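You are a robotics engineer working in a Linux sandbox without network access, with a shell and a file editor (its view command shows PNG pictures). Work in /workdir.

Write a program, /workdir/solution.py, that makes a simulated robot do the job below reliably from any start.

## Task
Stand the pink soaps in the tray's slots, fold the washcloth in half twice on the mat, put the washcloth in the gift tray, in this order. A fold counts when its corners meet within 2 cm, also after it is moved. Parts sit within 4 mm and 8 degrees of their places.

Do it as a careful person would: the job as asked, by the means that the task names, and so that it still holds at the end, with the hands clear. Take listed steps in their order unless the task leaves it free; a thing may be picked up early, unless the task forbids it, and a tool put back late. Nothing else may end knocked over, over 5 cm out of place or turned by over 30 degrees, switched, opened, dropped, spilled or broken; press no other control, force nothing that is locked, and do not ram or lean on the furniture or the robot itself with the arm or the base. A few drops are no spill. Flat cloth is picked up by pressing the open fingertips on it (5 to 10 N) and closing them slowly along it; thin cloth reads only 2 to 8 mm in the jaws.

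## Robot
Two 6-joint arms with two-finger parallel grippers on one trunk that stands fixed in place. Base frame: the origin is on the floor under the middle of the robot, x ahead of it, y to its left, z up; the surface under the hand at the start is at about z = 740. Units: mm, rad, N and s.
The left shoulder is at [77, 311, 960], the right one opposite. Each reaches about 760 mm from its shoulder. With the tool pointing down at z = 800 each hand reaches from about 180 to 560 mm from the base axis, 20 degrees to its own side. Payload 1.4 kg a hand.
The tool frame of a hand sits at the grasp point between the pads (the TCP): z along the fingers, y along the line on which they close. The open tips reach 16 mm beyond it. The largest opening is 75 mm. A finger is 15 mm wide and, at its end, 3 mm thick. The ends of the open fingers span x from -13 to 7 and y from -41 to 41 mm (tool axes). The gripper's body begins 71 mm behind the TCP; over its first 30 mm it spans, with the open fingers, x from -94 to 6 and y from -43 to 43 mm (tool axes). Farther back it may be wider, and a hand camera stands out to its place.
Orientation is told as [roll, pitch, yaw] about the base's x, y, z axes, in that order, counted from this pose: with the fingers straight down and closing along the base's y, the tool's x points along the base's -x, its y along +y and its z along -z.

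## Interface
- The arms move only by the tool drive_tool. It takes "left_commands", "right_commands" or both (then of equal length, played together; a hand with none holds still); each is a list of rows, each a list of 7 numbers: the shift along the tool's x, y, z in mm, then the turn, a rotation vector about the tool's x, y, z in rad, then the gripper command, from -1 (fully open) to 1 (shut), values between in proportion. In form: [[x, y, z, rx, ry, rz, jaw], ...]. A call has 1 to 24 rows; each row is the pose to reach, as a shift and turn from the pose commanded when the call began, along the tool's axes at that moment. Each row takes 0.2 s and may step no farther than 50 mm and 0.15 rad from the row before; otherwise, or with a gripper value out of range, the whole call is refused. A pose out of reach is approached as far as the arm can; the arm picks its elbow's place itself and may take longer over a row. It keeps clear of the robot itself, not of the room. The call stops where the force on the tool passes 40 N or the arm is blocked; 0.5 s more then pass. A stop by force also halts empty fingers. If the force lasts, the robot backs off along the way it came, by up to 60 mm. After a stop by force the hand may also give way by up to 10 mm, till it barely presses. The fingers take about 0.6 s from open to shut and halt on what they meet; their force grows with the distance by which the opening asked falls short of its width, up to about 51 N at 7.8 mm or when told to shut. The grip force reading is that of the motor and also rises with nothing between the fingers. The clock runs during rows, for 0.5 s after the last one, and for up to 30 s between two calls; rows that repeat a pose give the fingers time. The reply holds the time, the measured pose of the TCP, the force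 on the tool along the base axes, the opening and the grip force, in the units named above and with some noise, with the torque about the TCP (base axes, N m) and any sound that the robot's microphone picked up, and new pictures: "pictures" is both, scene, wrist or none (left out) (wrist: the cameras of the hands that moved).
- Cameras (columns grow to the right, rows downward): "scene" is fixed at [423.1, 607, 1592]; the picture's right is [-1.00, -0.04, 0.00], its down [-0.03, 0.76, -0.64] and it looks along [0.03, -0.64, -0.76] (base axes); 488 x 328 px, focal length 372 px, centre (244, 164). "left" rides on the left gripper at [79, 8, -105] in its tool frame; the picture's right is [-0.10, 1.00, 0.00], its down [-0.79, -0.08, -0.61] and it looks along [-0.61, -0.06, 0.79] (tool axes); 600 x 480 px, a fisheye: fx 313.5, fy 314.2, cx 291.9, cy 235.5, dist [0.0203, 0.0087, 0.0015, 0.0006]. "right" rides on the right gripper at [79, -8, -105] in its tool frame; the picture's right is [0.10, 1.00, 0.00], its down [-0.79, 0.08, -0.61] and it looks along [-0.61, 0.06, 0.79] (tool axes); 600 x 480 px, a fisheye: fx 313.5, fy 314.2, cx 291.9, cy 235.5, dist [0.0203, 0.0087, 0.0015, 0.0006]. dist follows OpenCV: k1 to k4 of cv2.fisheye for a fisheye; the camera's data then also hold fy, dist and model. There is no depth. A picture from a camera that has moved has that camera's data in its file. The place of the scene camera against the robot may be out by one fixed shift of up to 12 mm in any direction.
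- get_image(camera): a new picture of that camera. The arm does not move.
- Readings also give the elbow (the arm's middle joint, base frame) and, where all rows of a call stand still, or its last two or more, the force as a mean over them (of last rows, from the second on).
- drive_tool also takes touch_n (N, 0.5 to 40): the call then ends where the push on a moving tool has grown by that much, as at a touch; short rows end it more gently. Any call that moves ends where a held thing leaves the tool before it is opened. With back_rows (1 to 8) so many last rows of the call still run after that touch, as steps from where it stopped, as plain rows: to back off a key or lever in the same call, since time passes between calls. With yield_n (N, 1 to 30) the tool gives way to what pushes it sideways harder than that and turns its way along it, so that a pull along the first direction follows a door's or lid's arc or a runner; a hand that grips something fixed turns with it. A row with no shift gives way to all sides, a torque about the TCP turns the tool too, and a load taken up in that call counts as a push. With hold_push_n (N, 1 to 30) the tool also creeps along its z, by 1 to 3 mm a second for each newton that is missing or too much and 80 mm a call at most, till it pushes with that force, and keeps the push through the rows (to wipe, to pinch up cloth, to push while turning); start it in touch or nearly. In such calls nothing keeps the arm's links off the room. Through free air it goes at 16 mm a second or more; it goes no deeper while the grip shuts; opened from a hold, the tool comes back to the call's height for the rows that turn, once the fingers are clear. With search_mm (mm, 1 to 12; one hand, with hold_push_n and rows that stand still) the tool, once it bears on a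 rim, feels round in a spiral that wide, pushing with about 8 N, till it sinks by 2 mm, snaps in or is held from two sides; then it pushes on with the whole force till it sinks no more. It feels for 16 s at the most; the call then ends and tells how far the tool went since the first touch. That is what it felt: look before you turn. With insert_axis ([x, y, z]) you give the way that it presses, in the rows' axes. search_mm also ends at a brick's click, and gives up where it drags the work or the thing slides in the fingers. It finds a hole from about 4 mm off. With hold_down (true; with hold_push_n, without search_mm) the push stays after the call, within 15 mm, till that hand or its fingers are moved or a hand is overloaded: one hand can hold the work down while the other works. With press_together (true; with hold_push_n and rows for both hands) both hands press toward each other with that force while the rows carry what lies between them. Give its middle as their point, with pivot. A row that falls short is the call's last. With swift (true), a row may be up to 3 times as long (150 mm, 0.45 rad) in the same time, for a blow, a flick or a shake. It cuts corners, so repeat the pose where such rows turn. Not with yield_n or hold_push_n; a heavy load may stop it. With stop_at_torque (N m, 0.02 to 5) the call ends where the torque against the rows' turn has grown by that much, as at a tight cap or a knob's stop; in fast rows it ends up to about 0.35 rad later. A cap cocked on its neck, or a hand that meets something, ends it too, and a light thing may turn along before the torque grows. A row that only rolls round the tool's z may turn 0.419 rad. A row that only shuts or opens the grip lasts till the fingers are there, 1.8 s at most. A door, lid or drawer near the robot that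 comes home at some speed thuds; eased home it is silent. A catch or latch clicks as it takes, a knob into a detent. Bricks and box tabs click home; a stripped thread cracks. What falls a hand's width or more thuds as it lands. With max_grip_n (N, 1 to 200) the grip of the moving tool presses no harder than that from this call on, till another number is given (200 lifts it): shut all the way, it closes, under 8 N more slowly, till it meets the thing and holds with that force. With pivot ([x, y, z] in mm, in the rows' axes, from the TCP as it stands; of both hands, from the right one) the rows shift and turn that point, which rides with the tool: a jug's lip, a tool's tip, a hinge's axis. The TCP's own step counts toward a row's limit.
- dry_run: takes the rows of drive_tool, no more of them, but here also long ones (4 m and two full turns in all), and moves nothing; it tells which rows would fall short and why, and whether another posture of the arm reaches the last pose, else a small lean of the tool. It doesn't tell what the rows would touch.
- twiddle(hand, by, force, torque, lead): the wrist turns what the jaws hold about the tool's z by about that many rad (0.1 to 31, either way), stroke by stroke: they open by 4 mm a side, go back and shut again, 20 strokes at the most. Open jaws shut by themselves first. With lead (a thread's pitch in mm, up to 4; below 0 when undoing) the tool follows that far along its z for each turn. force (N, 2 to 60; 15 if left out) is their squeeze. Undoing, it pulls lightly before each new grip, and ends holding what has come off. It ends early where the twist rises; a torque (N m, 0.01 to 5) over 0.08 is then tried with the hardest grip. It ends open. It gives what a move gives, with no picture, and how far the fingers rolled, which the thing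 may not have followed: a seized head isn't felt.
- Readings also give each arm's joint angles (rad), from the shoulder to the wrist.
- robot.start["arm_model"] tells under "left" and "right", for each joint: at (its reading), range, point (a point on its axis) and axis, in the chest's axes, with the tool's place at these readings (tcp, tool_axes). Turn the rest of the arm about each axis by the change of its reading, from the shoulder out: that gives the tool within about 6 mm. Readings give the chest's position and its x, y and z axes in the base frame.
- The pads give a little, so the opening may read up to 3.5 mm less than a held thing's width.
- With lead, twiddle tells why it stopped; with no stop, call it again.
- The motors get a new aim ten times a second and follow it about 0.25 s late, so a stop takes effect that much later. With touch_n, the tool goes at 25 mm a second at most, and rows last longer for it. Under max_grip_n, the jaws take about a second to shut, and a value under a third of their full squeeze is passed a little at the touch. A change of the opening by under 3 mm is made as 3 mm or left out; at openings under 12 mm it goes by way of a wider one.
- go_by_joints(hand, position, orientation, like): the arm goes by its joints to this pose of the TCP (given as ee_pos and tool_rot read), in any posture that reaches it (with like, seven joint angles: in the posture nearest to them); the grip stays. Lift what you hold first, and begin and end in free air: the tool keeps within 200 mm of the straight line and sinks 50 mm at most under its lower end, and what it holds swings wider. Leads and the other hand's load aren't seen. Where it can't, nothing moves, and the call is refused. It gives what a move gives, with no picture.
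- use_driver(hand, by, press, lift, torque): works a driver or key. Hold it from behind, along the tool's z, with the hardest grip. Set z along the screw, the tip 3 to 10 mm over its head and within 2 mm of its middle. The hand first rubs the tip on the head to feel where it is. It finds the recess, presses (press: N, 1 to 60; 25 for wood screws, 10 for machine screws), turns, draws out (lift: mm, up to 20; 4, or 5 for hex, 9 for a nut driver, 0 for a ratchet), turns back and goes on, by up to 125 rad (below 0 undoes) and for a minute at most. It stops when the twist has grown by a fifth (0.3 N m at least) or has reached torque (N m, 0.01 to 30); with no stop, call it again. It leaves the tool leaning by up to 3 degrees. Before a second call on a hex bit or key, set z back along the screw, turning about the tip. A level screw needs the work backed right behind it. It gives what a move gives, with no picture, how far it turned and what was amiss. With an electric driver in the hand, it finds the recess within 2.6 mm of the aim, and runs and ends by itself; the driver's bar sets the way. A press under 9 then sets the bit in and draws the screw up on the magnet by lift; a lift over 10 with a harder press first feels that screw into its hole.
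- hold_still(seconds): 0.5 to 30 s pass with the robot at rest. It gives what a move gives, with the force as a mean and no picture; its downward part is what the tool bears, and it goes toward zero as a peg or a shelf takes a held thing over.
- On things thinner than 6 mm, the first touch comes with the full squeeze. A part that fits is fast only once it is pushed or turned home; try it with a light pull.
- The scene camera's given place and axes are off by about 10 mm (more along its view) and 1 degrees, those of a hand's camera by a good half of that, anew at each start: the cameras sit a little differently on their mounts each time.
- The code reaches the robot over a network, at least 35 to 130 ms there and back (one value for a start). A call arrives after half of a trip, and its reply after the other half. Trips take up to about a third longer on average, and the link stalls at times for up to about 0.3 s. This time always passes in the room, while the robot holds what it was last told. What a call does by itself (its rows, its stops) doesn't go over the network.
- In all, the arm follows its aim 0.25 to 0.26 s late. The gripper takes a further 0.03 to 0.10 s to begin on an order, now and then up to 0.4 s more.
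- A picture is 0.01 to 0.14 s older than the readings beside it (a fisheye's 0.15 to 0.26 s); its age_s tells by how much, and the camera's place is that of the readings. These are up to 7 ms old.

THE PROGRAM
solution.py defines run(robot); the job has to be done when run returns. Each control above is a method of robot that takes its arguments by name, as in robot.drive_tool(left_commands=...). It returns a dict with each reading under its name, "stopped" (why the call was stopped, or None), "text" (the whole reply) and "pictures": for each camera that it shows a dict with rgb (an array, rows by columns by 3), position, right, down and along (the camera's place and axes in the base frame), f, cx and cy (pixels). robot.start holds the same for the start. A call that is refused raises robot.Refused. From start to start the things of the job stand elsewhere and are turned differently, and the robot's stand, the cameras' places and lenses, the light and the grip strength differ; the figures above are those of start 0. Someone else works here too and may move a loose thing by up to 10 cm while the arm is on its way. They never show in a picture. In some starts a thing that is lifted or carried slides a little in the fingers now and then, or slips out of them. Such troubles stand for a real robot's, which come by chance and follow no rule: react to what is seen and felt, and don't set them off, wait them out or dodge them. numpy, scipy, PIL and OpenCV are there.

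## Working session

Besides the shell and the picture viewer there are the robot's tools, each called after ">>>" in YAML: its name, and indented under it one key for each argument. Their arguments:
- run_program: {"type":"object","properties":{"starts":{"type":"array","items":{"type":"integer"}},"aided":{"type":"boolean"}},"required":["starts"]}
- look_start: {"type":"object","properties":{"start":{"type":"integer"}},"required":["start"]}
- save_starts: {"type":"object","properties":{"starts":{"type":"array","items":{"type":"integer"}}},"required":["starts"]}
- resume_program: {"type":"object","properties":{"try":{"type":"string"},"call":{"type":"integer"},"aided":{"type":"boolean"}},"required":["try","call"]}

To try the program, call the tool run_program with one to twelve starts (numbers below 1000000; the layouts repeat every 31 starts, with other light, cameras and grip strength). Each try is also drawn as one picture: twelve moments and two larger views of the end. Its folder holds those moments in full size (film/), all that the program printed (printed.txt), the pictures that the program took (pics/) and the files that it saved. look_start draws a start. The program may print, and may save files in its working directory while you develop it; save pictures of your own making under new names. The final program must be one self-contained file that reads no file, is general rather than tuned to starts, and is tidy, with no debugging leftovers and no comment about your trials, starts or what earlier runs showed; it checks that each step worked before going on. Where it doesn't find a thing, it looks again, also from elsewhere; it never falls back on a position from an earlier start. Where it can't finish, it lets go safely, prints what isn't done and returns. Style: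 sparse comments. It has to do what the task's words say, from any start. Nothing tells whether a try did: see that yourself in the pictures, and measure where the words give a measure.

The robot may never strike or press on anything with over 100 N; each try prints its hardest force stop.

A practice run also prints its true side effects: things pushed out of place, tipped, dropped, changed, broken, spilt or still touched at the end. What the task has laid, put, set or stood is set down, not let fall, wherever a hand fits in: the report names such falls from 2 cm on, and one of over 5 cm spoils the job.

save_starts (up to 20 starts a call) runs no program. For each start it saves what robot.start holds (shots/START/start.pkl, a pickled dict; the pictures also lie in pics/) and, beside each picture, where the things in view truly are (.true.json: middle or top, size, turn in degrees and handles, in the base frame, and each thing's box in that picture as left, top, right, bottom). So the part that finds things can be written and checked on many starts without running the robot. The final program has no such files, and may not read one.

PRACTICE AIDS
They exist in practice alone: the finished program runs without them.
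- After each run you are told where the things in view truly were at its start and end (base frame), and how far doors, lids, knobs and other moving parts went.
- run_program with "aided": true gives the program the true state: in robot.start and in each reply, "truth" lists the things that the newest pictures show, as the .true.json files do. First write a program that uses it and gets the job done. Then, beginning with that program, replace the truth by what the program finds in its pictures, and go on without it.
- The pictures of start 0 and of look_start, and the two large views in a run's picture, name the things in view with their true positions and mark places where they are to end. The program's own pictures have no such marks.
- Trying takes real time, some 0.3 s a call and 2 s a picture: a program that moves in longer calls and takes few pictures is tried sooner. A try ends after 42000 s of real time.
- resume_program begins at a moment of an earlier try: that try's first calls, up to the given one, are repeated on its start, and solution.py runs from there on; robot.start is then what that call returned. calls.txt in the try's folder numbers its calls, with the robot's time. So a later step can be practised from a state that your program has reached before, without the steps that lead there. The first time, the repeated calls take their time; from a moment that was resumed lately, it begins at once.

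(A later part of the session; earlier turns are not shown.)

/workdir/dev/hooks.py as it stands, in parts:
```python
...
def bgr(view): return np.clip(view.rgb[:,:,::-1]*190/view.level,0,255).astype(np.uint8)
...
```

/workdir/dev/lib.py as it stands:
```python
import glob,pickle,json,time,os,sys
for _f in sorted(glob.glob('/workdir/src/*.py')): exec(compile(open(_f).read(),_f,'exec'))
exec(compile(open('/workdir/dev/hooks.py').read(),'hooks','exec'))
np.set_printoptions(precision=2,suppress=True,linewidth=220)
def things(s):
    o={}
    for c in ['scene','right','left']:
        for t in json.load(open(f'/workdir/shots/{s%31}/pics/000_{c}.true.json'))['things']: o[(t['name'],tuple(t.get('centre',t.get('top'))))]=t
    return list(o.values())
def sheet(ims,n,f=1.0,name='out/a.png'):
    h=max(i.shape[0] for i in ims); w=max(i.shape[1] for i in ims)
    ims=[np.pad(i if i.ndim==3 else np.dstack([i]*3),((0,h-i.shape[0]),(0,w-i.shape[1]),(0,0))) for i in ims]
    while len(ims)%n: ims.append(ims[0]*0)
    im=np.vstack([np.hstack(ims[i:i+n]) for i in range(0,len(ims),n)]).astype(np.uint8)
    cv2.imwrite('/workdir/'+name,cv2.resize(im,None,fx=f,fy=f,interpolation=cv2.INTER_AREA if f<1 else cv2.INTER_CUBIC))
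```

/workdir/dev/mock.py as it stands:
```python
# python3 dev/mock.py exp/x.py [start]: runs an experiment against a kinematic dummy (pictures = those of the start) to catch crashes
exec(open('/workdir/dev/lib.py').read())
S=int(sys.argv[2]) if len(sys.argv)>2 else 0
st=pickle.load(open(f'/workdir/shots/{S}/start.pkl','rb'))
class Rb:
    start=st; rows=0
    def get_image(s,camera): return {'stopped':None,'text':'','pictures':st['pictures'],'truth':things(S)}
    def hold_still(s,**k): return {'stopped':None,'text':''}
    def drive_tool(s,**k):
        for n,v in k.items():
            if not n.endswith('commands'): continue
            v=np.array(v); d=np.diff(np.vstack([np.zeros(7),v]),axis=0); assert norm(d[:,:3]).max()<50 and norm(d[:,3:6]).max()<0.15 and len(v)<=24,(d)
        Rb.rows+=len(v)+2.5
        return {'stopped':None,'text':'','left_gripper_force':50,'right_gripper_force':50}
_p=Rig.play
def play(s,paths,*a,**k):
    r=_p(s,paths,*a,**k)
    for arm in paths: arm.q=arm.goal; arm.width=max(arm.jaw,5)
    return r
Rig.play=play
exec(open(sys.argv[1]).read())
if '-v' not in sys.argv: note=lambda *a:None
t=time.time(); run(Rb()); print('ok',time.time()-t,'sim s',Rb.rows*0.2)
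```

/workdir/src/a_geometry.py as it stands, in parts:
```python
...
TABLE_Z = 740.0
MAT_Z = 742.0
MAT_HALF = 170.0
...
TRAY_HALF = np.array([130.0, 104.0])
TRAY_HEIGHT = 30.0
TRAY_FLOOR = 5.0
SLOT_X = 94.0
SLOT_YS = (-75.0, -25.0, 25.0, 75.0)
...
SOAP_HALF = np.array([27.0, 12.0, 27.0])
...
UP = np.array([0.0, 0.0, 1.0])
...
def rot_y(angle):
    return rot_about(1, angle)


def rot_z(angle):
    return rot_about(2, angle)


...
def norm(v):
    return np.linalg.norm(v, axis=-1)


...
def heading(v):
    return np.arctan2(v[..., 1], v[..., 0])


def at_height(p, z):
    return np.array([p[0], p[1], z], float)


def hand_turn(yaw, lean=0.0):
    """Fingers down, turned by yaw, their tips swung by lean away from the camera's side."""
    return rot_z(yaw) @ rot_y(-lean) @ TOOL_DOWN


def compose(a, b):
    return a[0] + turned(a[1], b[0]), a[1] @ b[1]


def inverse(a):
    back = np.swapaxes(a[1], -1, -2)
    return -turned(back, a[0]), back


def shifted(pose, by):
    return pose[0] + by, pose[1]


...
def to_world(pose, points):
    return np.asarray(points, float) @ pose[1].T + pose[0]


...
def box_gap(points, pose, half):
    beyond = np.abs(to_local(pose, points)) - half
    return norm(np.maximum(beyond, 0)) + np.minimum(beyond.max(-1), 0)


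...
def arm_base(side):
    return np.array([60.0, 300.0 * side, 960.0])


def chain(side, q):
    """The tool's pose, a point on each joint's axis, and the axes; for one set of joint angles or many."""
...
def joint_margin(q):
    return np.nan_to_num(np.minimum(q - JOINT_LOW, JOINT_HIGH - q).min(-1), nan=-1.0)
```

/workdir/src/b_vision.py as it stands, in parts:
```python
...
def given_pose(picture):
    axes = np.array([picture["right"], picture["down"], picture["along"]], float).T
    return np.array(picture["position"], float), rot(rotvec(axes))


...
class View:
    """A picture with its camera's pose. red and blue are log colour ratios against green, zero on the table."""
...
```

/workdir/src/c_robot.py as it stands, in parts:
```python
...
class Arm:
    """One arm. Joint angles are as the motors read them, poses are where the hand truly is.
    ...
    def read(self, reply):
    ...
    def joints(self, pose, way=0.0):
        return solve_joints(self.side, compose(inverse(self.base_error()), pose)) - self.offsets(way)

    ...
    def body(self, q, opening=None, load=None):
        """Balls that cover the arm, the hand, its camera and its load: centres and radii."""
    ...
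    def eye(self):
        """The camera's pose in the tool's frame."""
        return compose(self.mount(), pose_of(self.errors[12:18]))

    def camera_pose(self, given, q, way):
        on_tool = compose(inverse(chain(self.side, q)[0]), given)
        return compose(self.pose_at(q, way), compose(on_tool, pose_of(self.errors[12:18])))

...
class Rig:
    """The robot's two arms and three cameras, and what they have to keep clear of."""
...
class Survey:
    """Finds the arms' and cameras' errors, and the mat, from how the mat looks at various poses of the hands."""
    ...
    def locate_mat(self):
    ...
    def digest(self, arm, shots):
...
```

>>> run_program:
  starts: [0]
  aided: true

```text
start 0: the program ran to its end; ended at 118 s after 77 calls; force stops 0; side effects: none; picture: runs/031_start0/film.png
truly, at the start (base frame, mm): gift tray middle [533.0, -296.0, 756.0], turned -12.0 degrees; guest soap middle [344.0, 283.0, 767.0], turned -115.0 degrees; guest soap middle [536.0, 206.0, 767.0], turned -7.0 degrees; guest soap middle [369.0, 190.0, 767.0], turned -35.0 degrees; guest soap middle [522.0, 152.0, 767.0], turned 161.0 degrees; washcloth middle [441.0, -27.0, 760.0], its own corners [[454.0, -25.0, 745.0], [529.0, -109.0, 745.0], [321.0, -20.0, 745.0], [446.0, 112.0, 746.0]], 40% lying open; mat top [488.0, -40.0, 742.0], turned -90.0 degrees; gift tray top [500.0, -289.0, 746.0], turned -12.0 degrees; brown mailer right front ear middle [369.0, 433.0, 741.0], turned to -0.0 degrees (shut 90.0, open 0.0); brown mailer front wall middle [368.0, 540.0, 741.0], turned to 0.0 degrees (shut 90.0, open 0.0); brown mailer right outer wall middle [447.0, 424.0, 741.0], turned to -0.0 degrees (shut 90.0, open 0.0); brown mailer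 right wall top middle [447.0, 393.0, 741.0], turned to -0.0 degrees (shut 90.0, open 0.0); brown mailer middle [447.0, 540.0, 741.0], turned -90.0 degrees; brown mailer right inner wall middle [447.0, 363.0, 741.0], turned to -0.0 degrees (shut 90.0, open 0.0); brown mailer left front ear middle [369.0, 647.0, 741.0], turned to -0.0 degrees (shut 90.0, open 0.0); banded soap bar middle [448.0, 270.0, 755.0], turned -4.0 degrees
truly, at the end (base frame, mm): gift tray middle [533.0, -297.0, 756.0], turned -12.0 degrees; guest soap middle [344.0, 283.0, 767.0], turned -115.0 degrees; guest soap middle [536.0, 206.0, 767.0], turned -7.0 degrees; guest soap middle [369.0, 190.0, 767.0], turned -35.0 degrees; guest soap middle [522.0, 152.0, 767.0], turned 161.0 degrees; washcloth middle [441.0, -28.0, 760.0], its own corners [[454.0, -25.0, 745.0], [535.0, -109.0, 745.0], [321.0, -20.0, 745.0], [446.0, 112.0, 746.0]], 40% lying open; mat top [488.0, -40.0, 742.0], turned -90.0 degrees; gift tray top [499.0, -289.0, 746.0], turned -12.0 degrees; brown mailer right front ear middle [369.0, 433.0, 741.0], turned to -0.0 degrees (shut 90.0, open 0.0); brown mailer front wall middle [368.0, 540.0, 741.0], turned to 0.0 degrees (shut 90.0, open 0.0); brown mailer right wall top middle [447.0, 393.0, 741.0], turned to -0.0 degrees (shut 90.0, open 0.0); brown mailer right inner wall middle [447.0, 363.0, 741.0], turned to -0.0 degrees (shut 90.0, open 0.0); brown mailer right outer wall middle [447.0, 424.0, 741.0], turned to -0.0 degrees (shut 90.0, open 0.0); banded soap bar middle [448.0, 270.0, 755.0], turned -4.0 degrees; brown mailer middle [447.0, 540.0, 741.0], turned -90.0 degrees; brown mailer right back ear middle [525.0, 433.0, 741.0], turned to 0.0 degrees (shut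 90.0, open 0.0)
truly, parts that move: brown mailer right front ear turns from 90 (shut) to 0 (open) degrees: -0 at the start, -0 to -0 on the way, -0 at the end; brown mailer front wall turns from 90 (shut) to 0 (open) degrees: 0 at the start, 0 to 0 on the way, 0 at the end; brown mailer right outer wall turns from 90 (shut) to 0 (open) degrees: -0 at the start, -0 to -0 on the way, -0 at the end; brown mailer right wall top turns from 90 (shut) to 0 (open) degrees: -0 at the start, -0 to -0 on the way, -0 at the end; brown mailer right inner wall turns from 90 (shut) to 0 (open) degrees: -0 at the start, -0 to -0 on the way, -0 at the end; brown mailer left front ear turns from 90 (shut) to 0 (open) degrees: -0 at the start, -0 to -0 on the way, -0 at the end; brown mailer right back ear turns from 90 (shut) to 0 (open) degrees: 0 at the start, 0 to 0 on the way, 0 at the end; brown mailer right lid wing turns from 90 (shut) to 0 (open) degrees: 0 at the start, 0 to 0 on the way, 0 at the end
```

```bash
cd /workdir; cat runs/031_start0/log.txt | cut -c1-200
```

```text
[5 3s] right [600, -130, 820] 0.50
[6 7s] swung [-1.85  3.86  0.45]
[7 9s]    settle [-0.5   0.92 -0.83  0.01 -0.05  0.05]
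[8 10s]    settle [ 0.13 -0.36 -0.6  -0.02  0.01 -0.08]
[9 12s]    settle [-0.46 -0.33  0.7   0.15 -0.04  0.08]
[10 14s]    settle [ 1.42 -0.45  2.13  0.01 -0.12  0.08]
[11 16s]    settle [-0.92  0.53 -0.46  0.    0.21 -0.16]
[12 16s]   down -6 [-1.31  0.9   0.59 -0.01  0.21 -0.11]
[13 17s]   down -12 [-1.56  1.29 -1.06 -0.01  0.37 -0.16]
[14 18s]   down -18 [-0.6   1.66  0.07  0.04  0.29 -0.14]
[15 19s]   down -24 [-0.73  2.22 -0.03  0.04  0.26 -0.07]
[15 19s] right [700, -200, 820] 0.64
[16 21s] swung [-0.14  0.77 -4.69]
[17 23s]    settle [-0.59  1.08  2.28 -0.06 -0.24  0.16]
[18 25s]    settle [ 1.58  0.55 -0.91  0.24  0.   -0.23]
[19 27s]    settle [-0.19 -0.05  0.89  0.11 -0.07  0.14]
[20 28s]    settle [ 1.31 -0.33  1.39  0.02 -0.24  0.07]
[21 30s]    settle [-0.51 -0.09 -1.17 -0.06  0.16  0.03]
[22 31s]   down -6 [-1.94 -0.23 -2.57 -0.14  0.38  0.03]
[23 32s]   down -12 [-2.31 -0.1  -3.56 -0.15  0.45  0.05]
[24 33s]   down -18 [-2.4   0.08 -1.96 -0.06  0.36  0.03]
[25 34s]   down -24 [-3.5   0.02 -5.05 -0.17  0.76  0.01]
[25 34s] right [430, -300, 830] 0.58
[26 38s] swung [-0.64  0.37 -0.68]
[27 40s]    settle [-0.34  0.53 -0.29 -0.01  0.07 -0.03]
[28 41s]    settle [-0.36  0.   -0.38  0.13  0.08 -0.19]
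[29 43s]    settle [-0.16 -0.05 -0.34  0.1  -0.02 -0.04]
[30 45s]    settle [ 0.13  0.24 -0.02  0.2   0.02  0.22]
[31 47s]    settle [-0.56  0.7  -0.35  0.01  0.    0.28]
[32 48s]   down -6 [-0.96  0.49 -0.33  0.01 -0.07  0.26]
[33 48s]   down -12 [-0.61  0.54 -0.56  0.01 -0.06  0.27]
[34 49s]   down -18 [-0.67  0.42  0.49  0.01 -0.09  0.26]
[35 50s]   down -24 [-1.07  0.32  0.37 -0.13 -0.06  0.14]
[35 50s] right [560, -300, 830] 0.65
[36 54s] swung [ 0.56  0.03 -0.51]
[37 56s]    settle [-0.16  0.17  1.19  0.11  0.3  -0.03]
[38 58s]    settle [-0.08  1.43 -0.71  0.17 -0.23  0.21]
[39 60s]    settle [ 0.21 -0.84 -0.7  -0.19 -0.28 -0.13]
[40 62s]    settle [ 0.07  0.22  0.12 -0.03  0.21  0.09]
[41 64s]    settle [-1.8  -0.13 -0.59  0.09 -0.11  0.07]
[42 64s]   down -6 [-1.06  0.12  0.68  0.1  -0.3   0.08]
[43 65s]   down -12 [-1.08 -0.19  0.28  0.08 -0.13  0.07]
[44 66s]   down -18 [-0.49  0.05  0.12  0.09 -0.24  0.07]
[45 67s]   down -24 [-0.87  0.12  0.82  0.1  -0.15  0.1 ]
[45 67s] left [600, 60, 830] 0.35
[47 74s] swung [ 0.89  0.18 -1.55]
[48 75s]    settle [-0.27  0.96 -2.73  0.24  0.36  0.17]
[49 77s]    settle [ 0.43  0.43  1.66 -0.14 -0.38 -0.1 ]
[50 79s]    settle [ 1.42  0.68  2.67 -0.05 -0.2  -0.06]
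[51 81s]    settle [-0.9  -0.35  0.91 -0.2  -0.01  0.11]
[52 83s]    settle [ 0.38 -0.49  1.21 -0.12 -0.32 -0.2 ]
[53 83s]   down -6 [ 0.13  0.49 -0.47 -0.06 -0.15 -0.14]
[54 84s]   down -12 [-1.01  0.32 -0.8   0.01  0.04 -0.17]
[55 85s]   down -18 [-0.67 -0.12 -0.19 -0.04 -0.   -0.14]
[56 86s]   down -24 [-0.8  -0.4  -0.52 -0.05 -0.06 -0.16]
[60 96s]   press 0 [-0.18  1.53  1.6   0.43  0.03 -0.07] [ 0.18 -0.35  1.54]
[61 97s]   press 3 [-1.91  0.93 -1.77 -0.02  0.23 -0.03] [-3.56 -0.97  4.77]
[62 98s]   press 6 [-2.04  0.79 -2.83 -0.18  0.25 -0.05] [-1.88 -0.62  7.96]
[63 100s]   press 9 [-2.3   0.08 -3.57 -0.16  0.23 -0.12] [ 0.81 -0.18 11.61]
[64 101s]   press 12 [-2.74  0.67 -4.62 -0.22  0.39 -0.04] [-0.36 -0.72 14.23]
[65 102s]   press 6 [-2.08  0.69 -2.79 -0.24  0.2  -0.1 ] [-0.97 -0.6   8.65]
[66 103s]   press 0 [-1.11  0.51 -0.99 -0.11  0.21 -0.2 ] [-3.13 -0.94  1.75]
[70 109s]   press 0 [ 1.59  4.66  5.79  0.2  -0.77  0.15] [-0.84 -0.13  2.23]
[71 110s]   press 3 [ 0.71  4.64  0.72  0.43 -0.79  0.04] [1.98 1.3  5.61]
[72 112s]   press 6 [ 0.37  4.78 -0.07  0.27 -0.58  0.08] [-4.09 -1.1   7.42]
[73 113s]   press 9 [ 0.5   4.59 -0.91  0.23 -0.53  0.16] [ 0.72  0.07 10.28]
[74 114s]   press 12 [ 0.24  4.4  -1.71  0.15 -0.29  0.15] [-2.03 -0.37 12.39]
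[75 115s]   press 6 [ 0.8   4.48 -0.37  0.32 -0.37  0.13] [-2.7  -0.79  7.48]
[76 116s]   press 0 [ 1.39  4.42  1.7   0.33 -0.44  0.11] [-0.23 -0.05  1.66]
```

```bash
cd /workdir
cat > src/d_soaps.py <<'EOF'
# ---------------------------------------------------------------- planning the soaps' ways

HOVER = 60.0
GRASP_KINDS = [(across, lean) for across in (0, 1) for lean in np.radians(np.arange(-50, 66, 5))]
STANDING_TWINS = rot_z(np.array([0, np.pi]))
LYING_TWINS = np.array([rot_y(a) @ twin for a in np.arange(4) * np.pi / 2 for twin in STANDING_TWINS])


def grasp_on_soap(across, lean):
    """The tool's pose in the soap's frame, with the fingers on its broad faces or across its width."""
    R = hand_turn(across * np.pi / 2, lean)
    return np.array([0, 0, 20.0]) - 9 * R[:, 2] * [1, 1, 0], R


def grasp_width(across):
    return 2 * SOAP_HALF[1 - across]


def is_standing(soap):
    return abs(soap[1][2, 1]) < 0.7


def slot_pose(tray, index):
    """Where a soap is when it stands in a slot."""
    return compose(tray, (np.array([SLOT_X, SLOT_YS[index], TRAY_FLOOR + SOAP_HALF[2]]), np.eye(3)))


def tray_box(tray):
    return compose(tray, (UP * TRAY_HEIGHT / 2, np.eye(3))), np.r_[TRAY_HALF, TRAY_HEIGHT / 2]


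def grasp_costs(rig, places, boxes, twins=STANDING_TWINS):
    """For each place of a soap, arm and kind of grasp: how awkward it is, and the twin of the place that suits best."""
    p, R = np.array([place[0] for place in places]), np.array([place[1] for place in places])
    costs = np.full((len(places), len(twins), 2, len(GRASP_KINDS)), np.inf)
    for (a, arm), (g, (across, lean)) in itertools.product(enumerate(rig.arms), enumerate(GRASP_KINDS)):
        pose = compose((p[:, None], R[:, None] @ twins), grasp_on_soap(across, lean))
        low, high = (arm.joints(shifted(pose, z * UP)) for z in (0, HOVER))
        margin = np.minimum(joint_margin(low), joint_margin(high))
        fine = margin > 0.04
        if fine.any():
            opening, none = grasp_width(across) + 20, np.zeros((0, 3))
            room = rig.room(arm.body(high[fine], opening, none), boxes)
            centres, radii = arm.body(low[fine], opening, none)
            room = np.minimum(room, rig.room((centres + np.where(radii > 0, 0, 9)[:, None] * UP, radii), boxes))
            cost = 0.6 * lean ** 2 + 8 * np.maximum(0.3 - margin[fine], 0) + 0.4 * np.maximum(9 - room, 0) + 0.1 * across
            costs[:, :, a, g][fine] = np.where(room > 3, cost, np.inf)
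    return costs.min(1), costs.argmin(1)


def resting_places(mat, boxes):
    """Free, level places on the bench where a soap can be stood on its way."""
    places = []
    for x, y in itertools.product(np.arange(-130, 240, 35), np.arange(-400, 300, 35)):
        centre, edge = to_world(mat, [x, y, 0]), max(abs(x), abs(y)) - MAT_HALF
        if abs(edge) > 32 and all(box_gap(at_height(centre, 750), *box) > 48 for box in boxes):
            centre[2] = (MAT_Z if edge < 0 else TABLE_Z) + SOAP_HALF[2]
            places += [(centre, rot_z(yaw)) for yaw in np.arange(6) * np.pi / 6]
    return places


class Move:
    """One arm takes a soap and stands it elsewhere. Both poses are those twins that the grasp refers to."""

    def __init__(self, arm, kind, index, source, target, is_last):
        self.arm, (self.across, self.lean), self.index = arm, kind, index
        self.source, self.target, self.is_last = source, target, is_last
        self.grasp = grasp_on_soap(*kind)


def plan_move(rig, soaps, slot, boxes):
    """The first move on the easiest way of any of the soaps into a slot; None if there is no way."""
    everything = boxes + [(soap, SOAP_HALF) for soap in soaps]
    places = [slot] + resting_places(rig.mat, everything)
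    costs, twin = grasp_costs(rig, places, everything)
    to_go = np.r_[0.0, np.full(len(places) - 1, np.inf)]
    for _ in range(3):
        holding = (costs + to_go[:, None, None]).min(0)
        to_go[1:] = 2.0 + (costs[1:] + holding).min((1, 2))
    holding, best = costs + to_go[:, None, None], (np.inf, None)
    for index, soap in enumerate(soaps):
        twins = STANDING_TWINS if is_standing(soap) else LYING_TWINS
        cost, own_twin = grasp_costs(rig, [soap], everything[:len(boxes) + index] + everything[len(boxes) + index + 1:], twins)
        total = holding + cost
        place, a, g = np.unravel_index(total.argmin(), total.shape)
        if total.min() < best[0]:
            best = total.min(), Move(rig.arms[a], GRASP_KINDS[g], index, (soap[0], soap[1] @ twins[own_twin[0, a, g]]),
                                     (places[place][0], places[place][1] @ STANDING_TWINS[twin[place, a, g]]), place == 0)
    if best[1]: best[1].cost = best[0]  #dev
    return best[1]


EOF
cat > dev/t14.py <<'EOF'
exec(open('/workdir/dev/lib.py').read())
def setup(s):
    st=pickle.load(open(f'shots/{s}/start.pkl','rb'))
    class Rb:
        start=st
        def get_image(s,camera): return {'stopped':None,'text':'','pictures':st['pictures']}
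    rig=Rig(Rb()); T=things(s); P=lambda t,z=None:(np.array(t['centre']) if z is None else at_height(t['centre'],z),rot_z(np.radians(t['yaw'])))
    m=[t for t in T if t['name']=='mat'][0]; rig.mat=np.array(m['top']),rot_z(np.radians(m['yaw']+90))
    tray=P([t for t in T if t['name']=='gift tray' and 'centre' in t][0],740)
    soaps=[P(t) for t in T if t['name']=='guest soap']; bar=[(P(t),np.array(t['size'])/2) for t in T if t['name']=='banded soap bar']
    c=[t for t in T if t['name']=='washcloth'][0]; (cx,cy),(w,h),a=cv2.minAreaRect(np.float32(c['corners']+c['own_corners'])[:,:2].copy())
    return rig,tray,soaps,bar+[((np.array([cx,cy,770]),rot_z(np.radians(a))),np.array([w/2+10,h/2+10,30]))]
if __name__=='__main__':
  for s in (map(int,sys.argv[1:]) if sys.argv[1:] else range(31)):
    rig,tray,soaps,boxes=setup(s); boxes=boxes+[tray_box(tray)]; n=len(soaps); t0=time.time(); log=[]
    for i in sorted(range(4),key=lambda i:-norm(slot_pose(tray,i)[0]-arm_base(-1))):
        txt='%.0f:'%norm((slot_pose(tray,i)[0]-arm_base(-1))[:2])
        for k in range(4):
            if not soaps: break
            m=plan_move(rig,soaps,slot_pose(tray,i),boxes)
            if m is None: txt+='NONE'; break
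            txt+='%s%s%.0f'%(m.arm.name[0],'AB'[m.across],np.degrees(m.lean))+('(%.1f)'%m.cost if k==0 else '')
            if m.is_last: soaps.pop(m.index); boxes.append((m.target,SOAP_HALF)); break
            soaps[m.index]=m.target
        log.append(txt)
    print(s,n,*log,'%.0fs'%(time.time()-t0),flush=True)
EOF
(python3 dev/t14.py $(seq 0 15) > out/p1.txt &  python3 dev/t14.py $(seq 16 30) > out/p2.txt; wait); cat out/p1.txt out/p2.txt
```

```text
0 4 583:rA45(0.7) 570:lA15(2.4)rA25 561:lA15(2.3)rA25 556:lA15(2.3)rA25 4s
1 4 591:rB35(0.6) 541:lA50(2.2) 491:rA35(1.1) 442:lA35(0.4) 8s
2 4 533:rA30(0.4) 521:rA35(0.6) 514:lA10(2.1)rA15 511:rB20(2.3) 4s
3 4 516:rA35(0.4) 468:lA15(2.1)rA5 421:lB25(2.4)rA0 376:lA50(0.9) 5s
4 4 421:rA35(0.4) 378:rA35(0.4) 337:rA50(1.1) 298:rB45(3.4)rA35 4s
5 4 529:lA10(2.2)rA-20 482:lA5(2.1)rA-15 435:lA10(2.2)rA-20 389:lA15(2.3)rB0 5s
6 4 628:rB40(1.7) 582:lA0(2.5)rB30 537:lA20(2.5)rA30 493:lB25(2.5)rA10 7s
7 4 486:rB15(0.3) 438:rA30(0.3) 391:rB30(1.0) 345:NONE 5s
8 4 375:rA25(0.2) 325:rA15(0.1) 275:rA30(0.3) 225:rB55(3.3)rA0 5s
9 4 620:rA40(0.6) 604:lA0(2.4)rA35 592:lA5(2.3)rA30 584:lA25(2.6)rA30 6s
10 4 451:rB20(0.3) 403:lA0(2.1)rA20 356:lA5(2.2)rA20 309:lA25(2.4)rA20 6s
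11 4 653:rB45(2.2) 604:lA0(2.6)rB35 555:lA0(2.4)rB25 506:lA5(2.0)rA-10 16s
12 4 542:rB50(1.8) 500:lA0(2.1)rA20 460:lA0(2.1)rA20 422:lA20(2.2)rA15 8s
13 4 602:lA15(2.7)rA40 578:lA15(2.4)rA30 558:lB30(2.8)rA25 542:lA-25(7.1)rA20 5s
14 4 465:rA30(0.3) 415:lA30(0.4) 366:lA30(0.3) 317:lA35(1.1) 6s
15 4 708:NONE 680:NONE 655:lB55(1.3) 633:lA0(2.7)rA45 11s
16 4 344:rA20(0.1) 319:rA25(0.2) 301:rA35(0.4) 290:lB50(1.1) 5s
17 4 542:rA40(0.6) 526:lA5(2.2)rA20 515:lA5(2.1)rA15 508:lA5(2.1)rA15 8s
18 4 551:lA0(2.4)rB25 501:lA0(2.2)rB10 451:lA25(2.2)rA0 401:lB25(2.4)rA0 13s
19 4 554:lA15(2.5)rB25 508:lA15(2.2)rA15 463:lA15(2.1)rA0 419:lA55(2.2) 8s
20 4 478:lA0(2.2)rB10 432:lA0(2.0)rA0 388:lA0(2.0)rA0 344:lA30(2.3)rA0 5s
21 4 500:rA15(0.1) 475:rA25(0.2) 453:rA25(0.2) 436:rB50(3.3)rA20 5s
22 4 349:rA10(0.0) 305:rA20(0.1) 263:rB30(0.5) 224:rB40(3.0)rA25 6s
23 4 492:rB25(0.4) 486:rA50(2.3) 485:lA10(2.2)rA20 483:lA35(2.6)rA20 5s
24 4 567:rA30(0.3) 556:lA0(2.2)rA25 550:lA5(2.2)rA25 548:lA30(2.5)rA20 8s
25 4 536:rA25(0.2) 514:rA35(0.4) 496:lA0(2.1)rA20 483:lB55(4.1)rA30 5s
26 4 452:rB50(2.4) 407:rA35(2.4)rA0 363:lA10(2.3)rA25 321:lB55(1.3) 5s
27 4 514:rB35(0.6) 505:lA0(2.1)rA15 501:lA0(3.1)rA50 500:lA25(2.3)rA10 7s
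28 4 410:lA35(0.4) 361:lA30(0.3) 313:lA30(0.3) 265:lA35(0.7) 4s
29 4 467:rB35(2.5) 420:lA0(2.4)rA35 374:lB15(2.7)rA35 328:lA60(7.0)rA35 5s
30 4 584:rA30(0.3) 574:lA0(2.3)rA30 568:lA-25(2.5)rA25 567:lB25(2.7)rA25 4s
```

```bash
cd /workdir; cat > dev/t15.py <<'EOF'
__name__='x'; exec(open('/workdir/dev/t14.py').read())
for s,slots in ((15,(0,1,2,3)),(7,(0,3))):
    rig,tray,soaps,boxes=setup(s); print(s,tray[0],np.degrees(heading(tray[1][:,0])))
    for i in slots:
        S=slot_pose(tray,i); print(' slot',i,S[0],[round(norm((S[0]-arm_base(k))[:2])) for k in (1,-1)])
        for arm in rig.arms:
            for across in (0,1):
                for tw in STANDING_TWINS:
                    o=[]
                    for lean in np.radians(np.arange(-80,86,5)):
                        pose=compose((S[0],S[1]@tw),grasp_on_soap(across,lean)); q=arm.joints(pose); m=min(joint_margin(q),arm.margin(shifted(pose,40*UP)))
                        if m>0:
                            c,r=arm.body(q,grasp_width(across)+20); o.append('%.0f:%.2f/%.0f'%(np.degrees(lean),m,rig.room((c+np.where(r>0,0,9)[:,None]*UP,r),[tray_box(tray)])))
                    if o and (s==15 and norm((S[0]-arm_base(-1))[:2])>670 or s==7 and i==3): print('   ',arm.name,'AB'[across],*o[::1 if s==15 else 4])
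EOF
python3 dev/t15.py
```

```text
15 [ 622. -127.  740.] 52.0
 slot 0 [738.97 -99.1  772.  ] [788, 708]
    right A 70:0.20/-32 75:0.33/-26 80:0.40/-38 85:0.42/-49
 slot 1 [699.57 -68.32 772.  ] [738, 680]
    left B 65:0.06/-2 70:0.30/-14 75:0.42/-26 80:0.49/-38 85:0.52/-49
    right A 55:0.13/-4 60:0.40/-17 65:0.56/-30 70:0.66/-32 75:0.72/-26 80:0.76/-38 85:0.71/-49
 slot 2 [660.17 -37.54 772.  ] [689, 655]
 slot 3 [620.77  -6.75 772.  ] [639, 633]
7 [ 449. -356.  740.] 75.0
 slot 0 [ 545.77 -284.61  772.  ] [760, 486]
 slot 3 [ 400.88 -245.79  772.  ] [643, 345]
    left A 55:0.23/16 75:0.56/-26
    left B 50:0.13/15 70:0.67/-14
    right A -45:0.07/14 -25:0.40/13 -5:0.65/14 15:0.84/14 35:0.77/14 55:0.58/-4 75:0.23/-26
    right A -80:0.18/-45 -60:0.50/-24 -40:0.51/14 -20:0.36/13 0:0.19/15
    right B -25:0.08/13 -5:0.55/14 15:0.98/14 35:0.62/14 55:0.33/16
```

```bash
cd /workdir; cat > dev/t16.py <<'EOF'
__name__='x'; exec(open('/workdir/dev/t14.py').read())
for s in (12,4,15):
    rig,tray,soaps,boxes=setup(s); true_mat=rig.mat; S=Survey(rig); S.mat=S.first_mat=S.locate_mat(); views=[]
    for arm in rig.arms:
        shots=pickle.load(open(glob.glob(f'runs/005_start{s}/k*_tour_{arm.name}.pkl')[0],'rb'))
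        for p,q,w in shots: arm.mounts.append(compose(inverse(chain(arm.side,q)[0]),given_pose(p)))
        S.digest(arm,shots); arm.shots=shots
    for arm in rig.arms: views+=[(p,arm.camera_pose(given_pose(p),q,w),arm.white,arm.hidden) for p,q,w in arm.shots]
    E=compose(S.mat,inverse(true_mat))
    pickle.dump((views,S.mat,compose(E,tray),[compose(E,x) for x in soaps]),open(f'ck/tour{s}.pkl','wb'))
    if s==15: sheet([bgr(View(*v)) for v in views],6,0.45)
EOF
python3 dev/t16.py | cut -c1-150
```

```text
left errors [ 3.24 -0.11 -2.52] [ 0.25 -0.38  0.08 -0.05  0.63 -0.05  5.7  -0.65  1.84] [ 1.57 -1.95 11.19] [-0.09 -0.03 -0.44 -0.13] misfits [ 5.05  
right errors [-15.56  -2.06   5.15] [-0.37 -0.78  0.18  0.13  0.83  0.25 -3.63  0.65 -0.22] [-0.11  2.85  4.06] [ 0.04 -0.73 -0.61 -0.15] misfits [ 5.
left errors [ 0.64 -0.03  1.32] [ 1.06 -0.33 -0.08  0.05  0.1  -0.09  2.75  1.76  1.67] [ 3.13 -1.66 -8.54] [ 0.09  0.06 -0.31 -0.15] misfits [5.07 2.
right errors [-4.8   0.22  3.64] [-0.01 -0.49  0.1   0.07  0.16  1.21 -2.43 -0.66 -0.24] [-4.7   0.51  6.11] [ 0.27 -0.36 -0.03 -0.14] misfits [5.06 2
left errors [-2.45 -0.37 -1.33] [ 0.07 -0.7  -0.12  0.09  0.31  0.62  1.65  0.56 -2.91] [2.3  3.19 8.78] [-0.33 -0.39  0.   -0.12] misfits [3.63 3.33 
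right errors [-2.53  0.94 -1.3 ] [-0.25 -0.97  0.04  0.02  0.78  0.26  1.81  0.65 -2.38] [-3.64  7.65 -7.4 ] [-0.41  0.09 -0.12 -0.09] misfits [3.63 3
```

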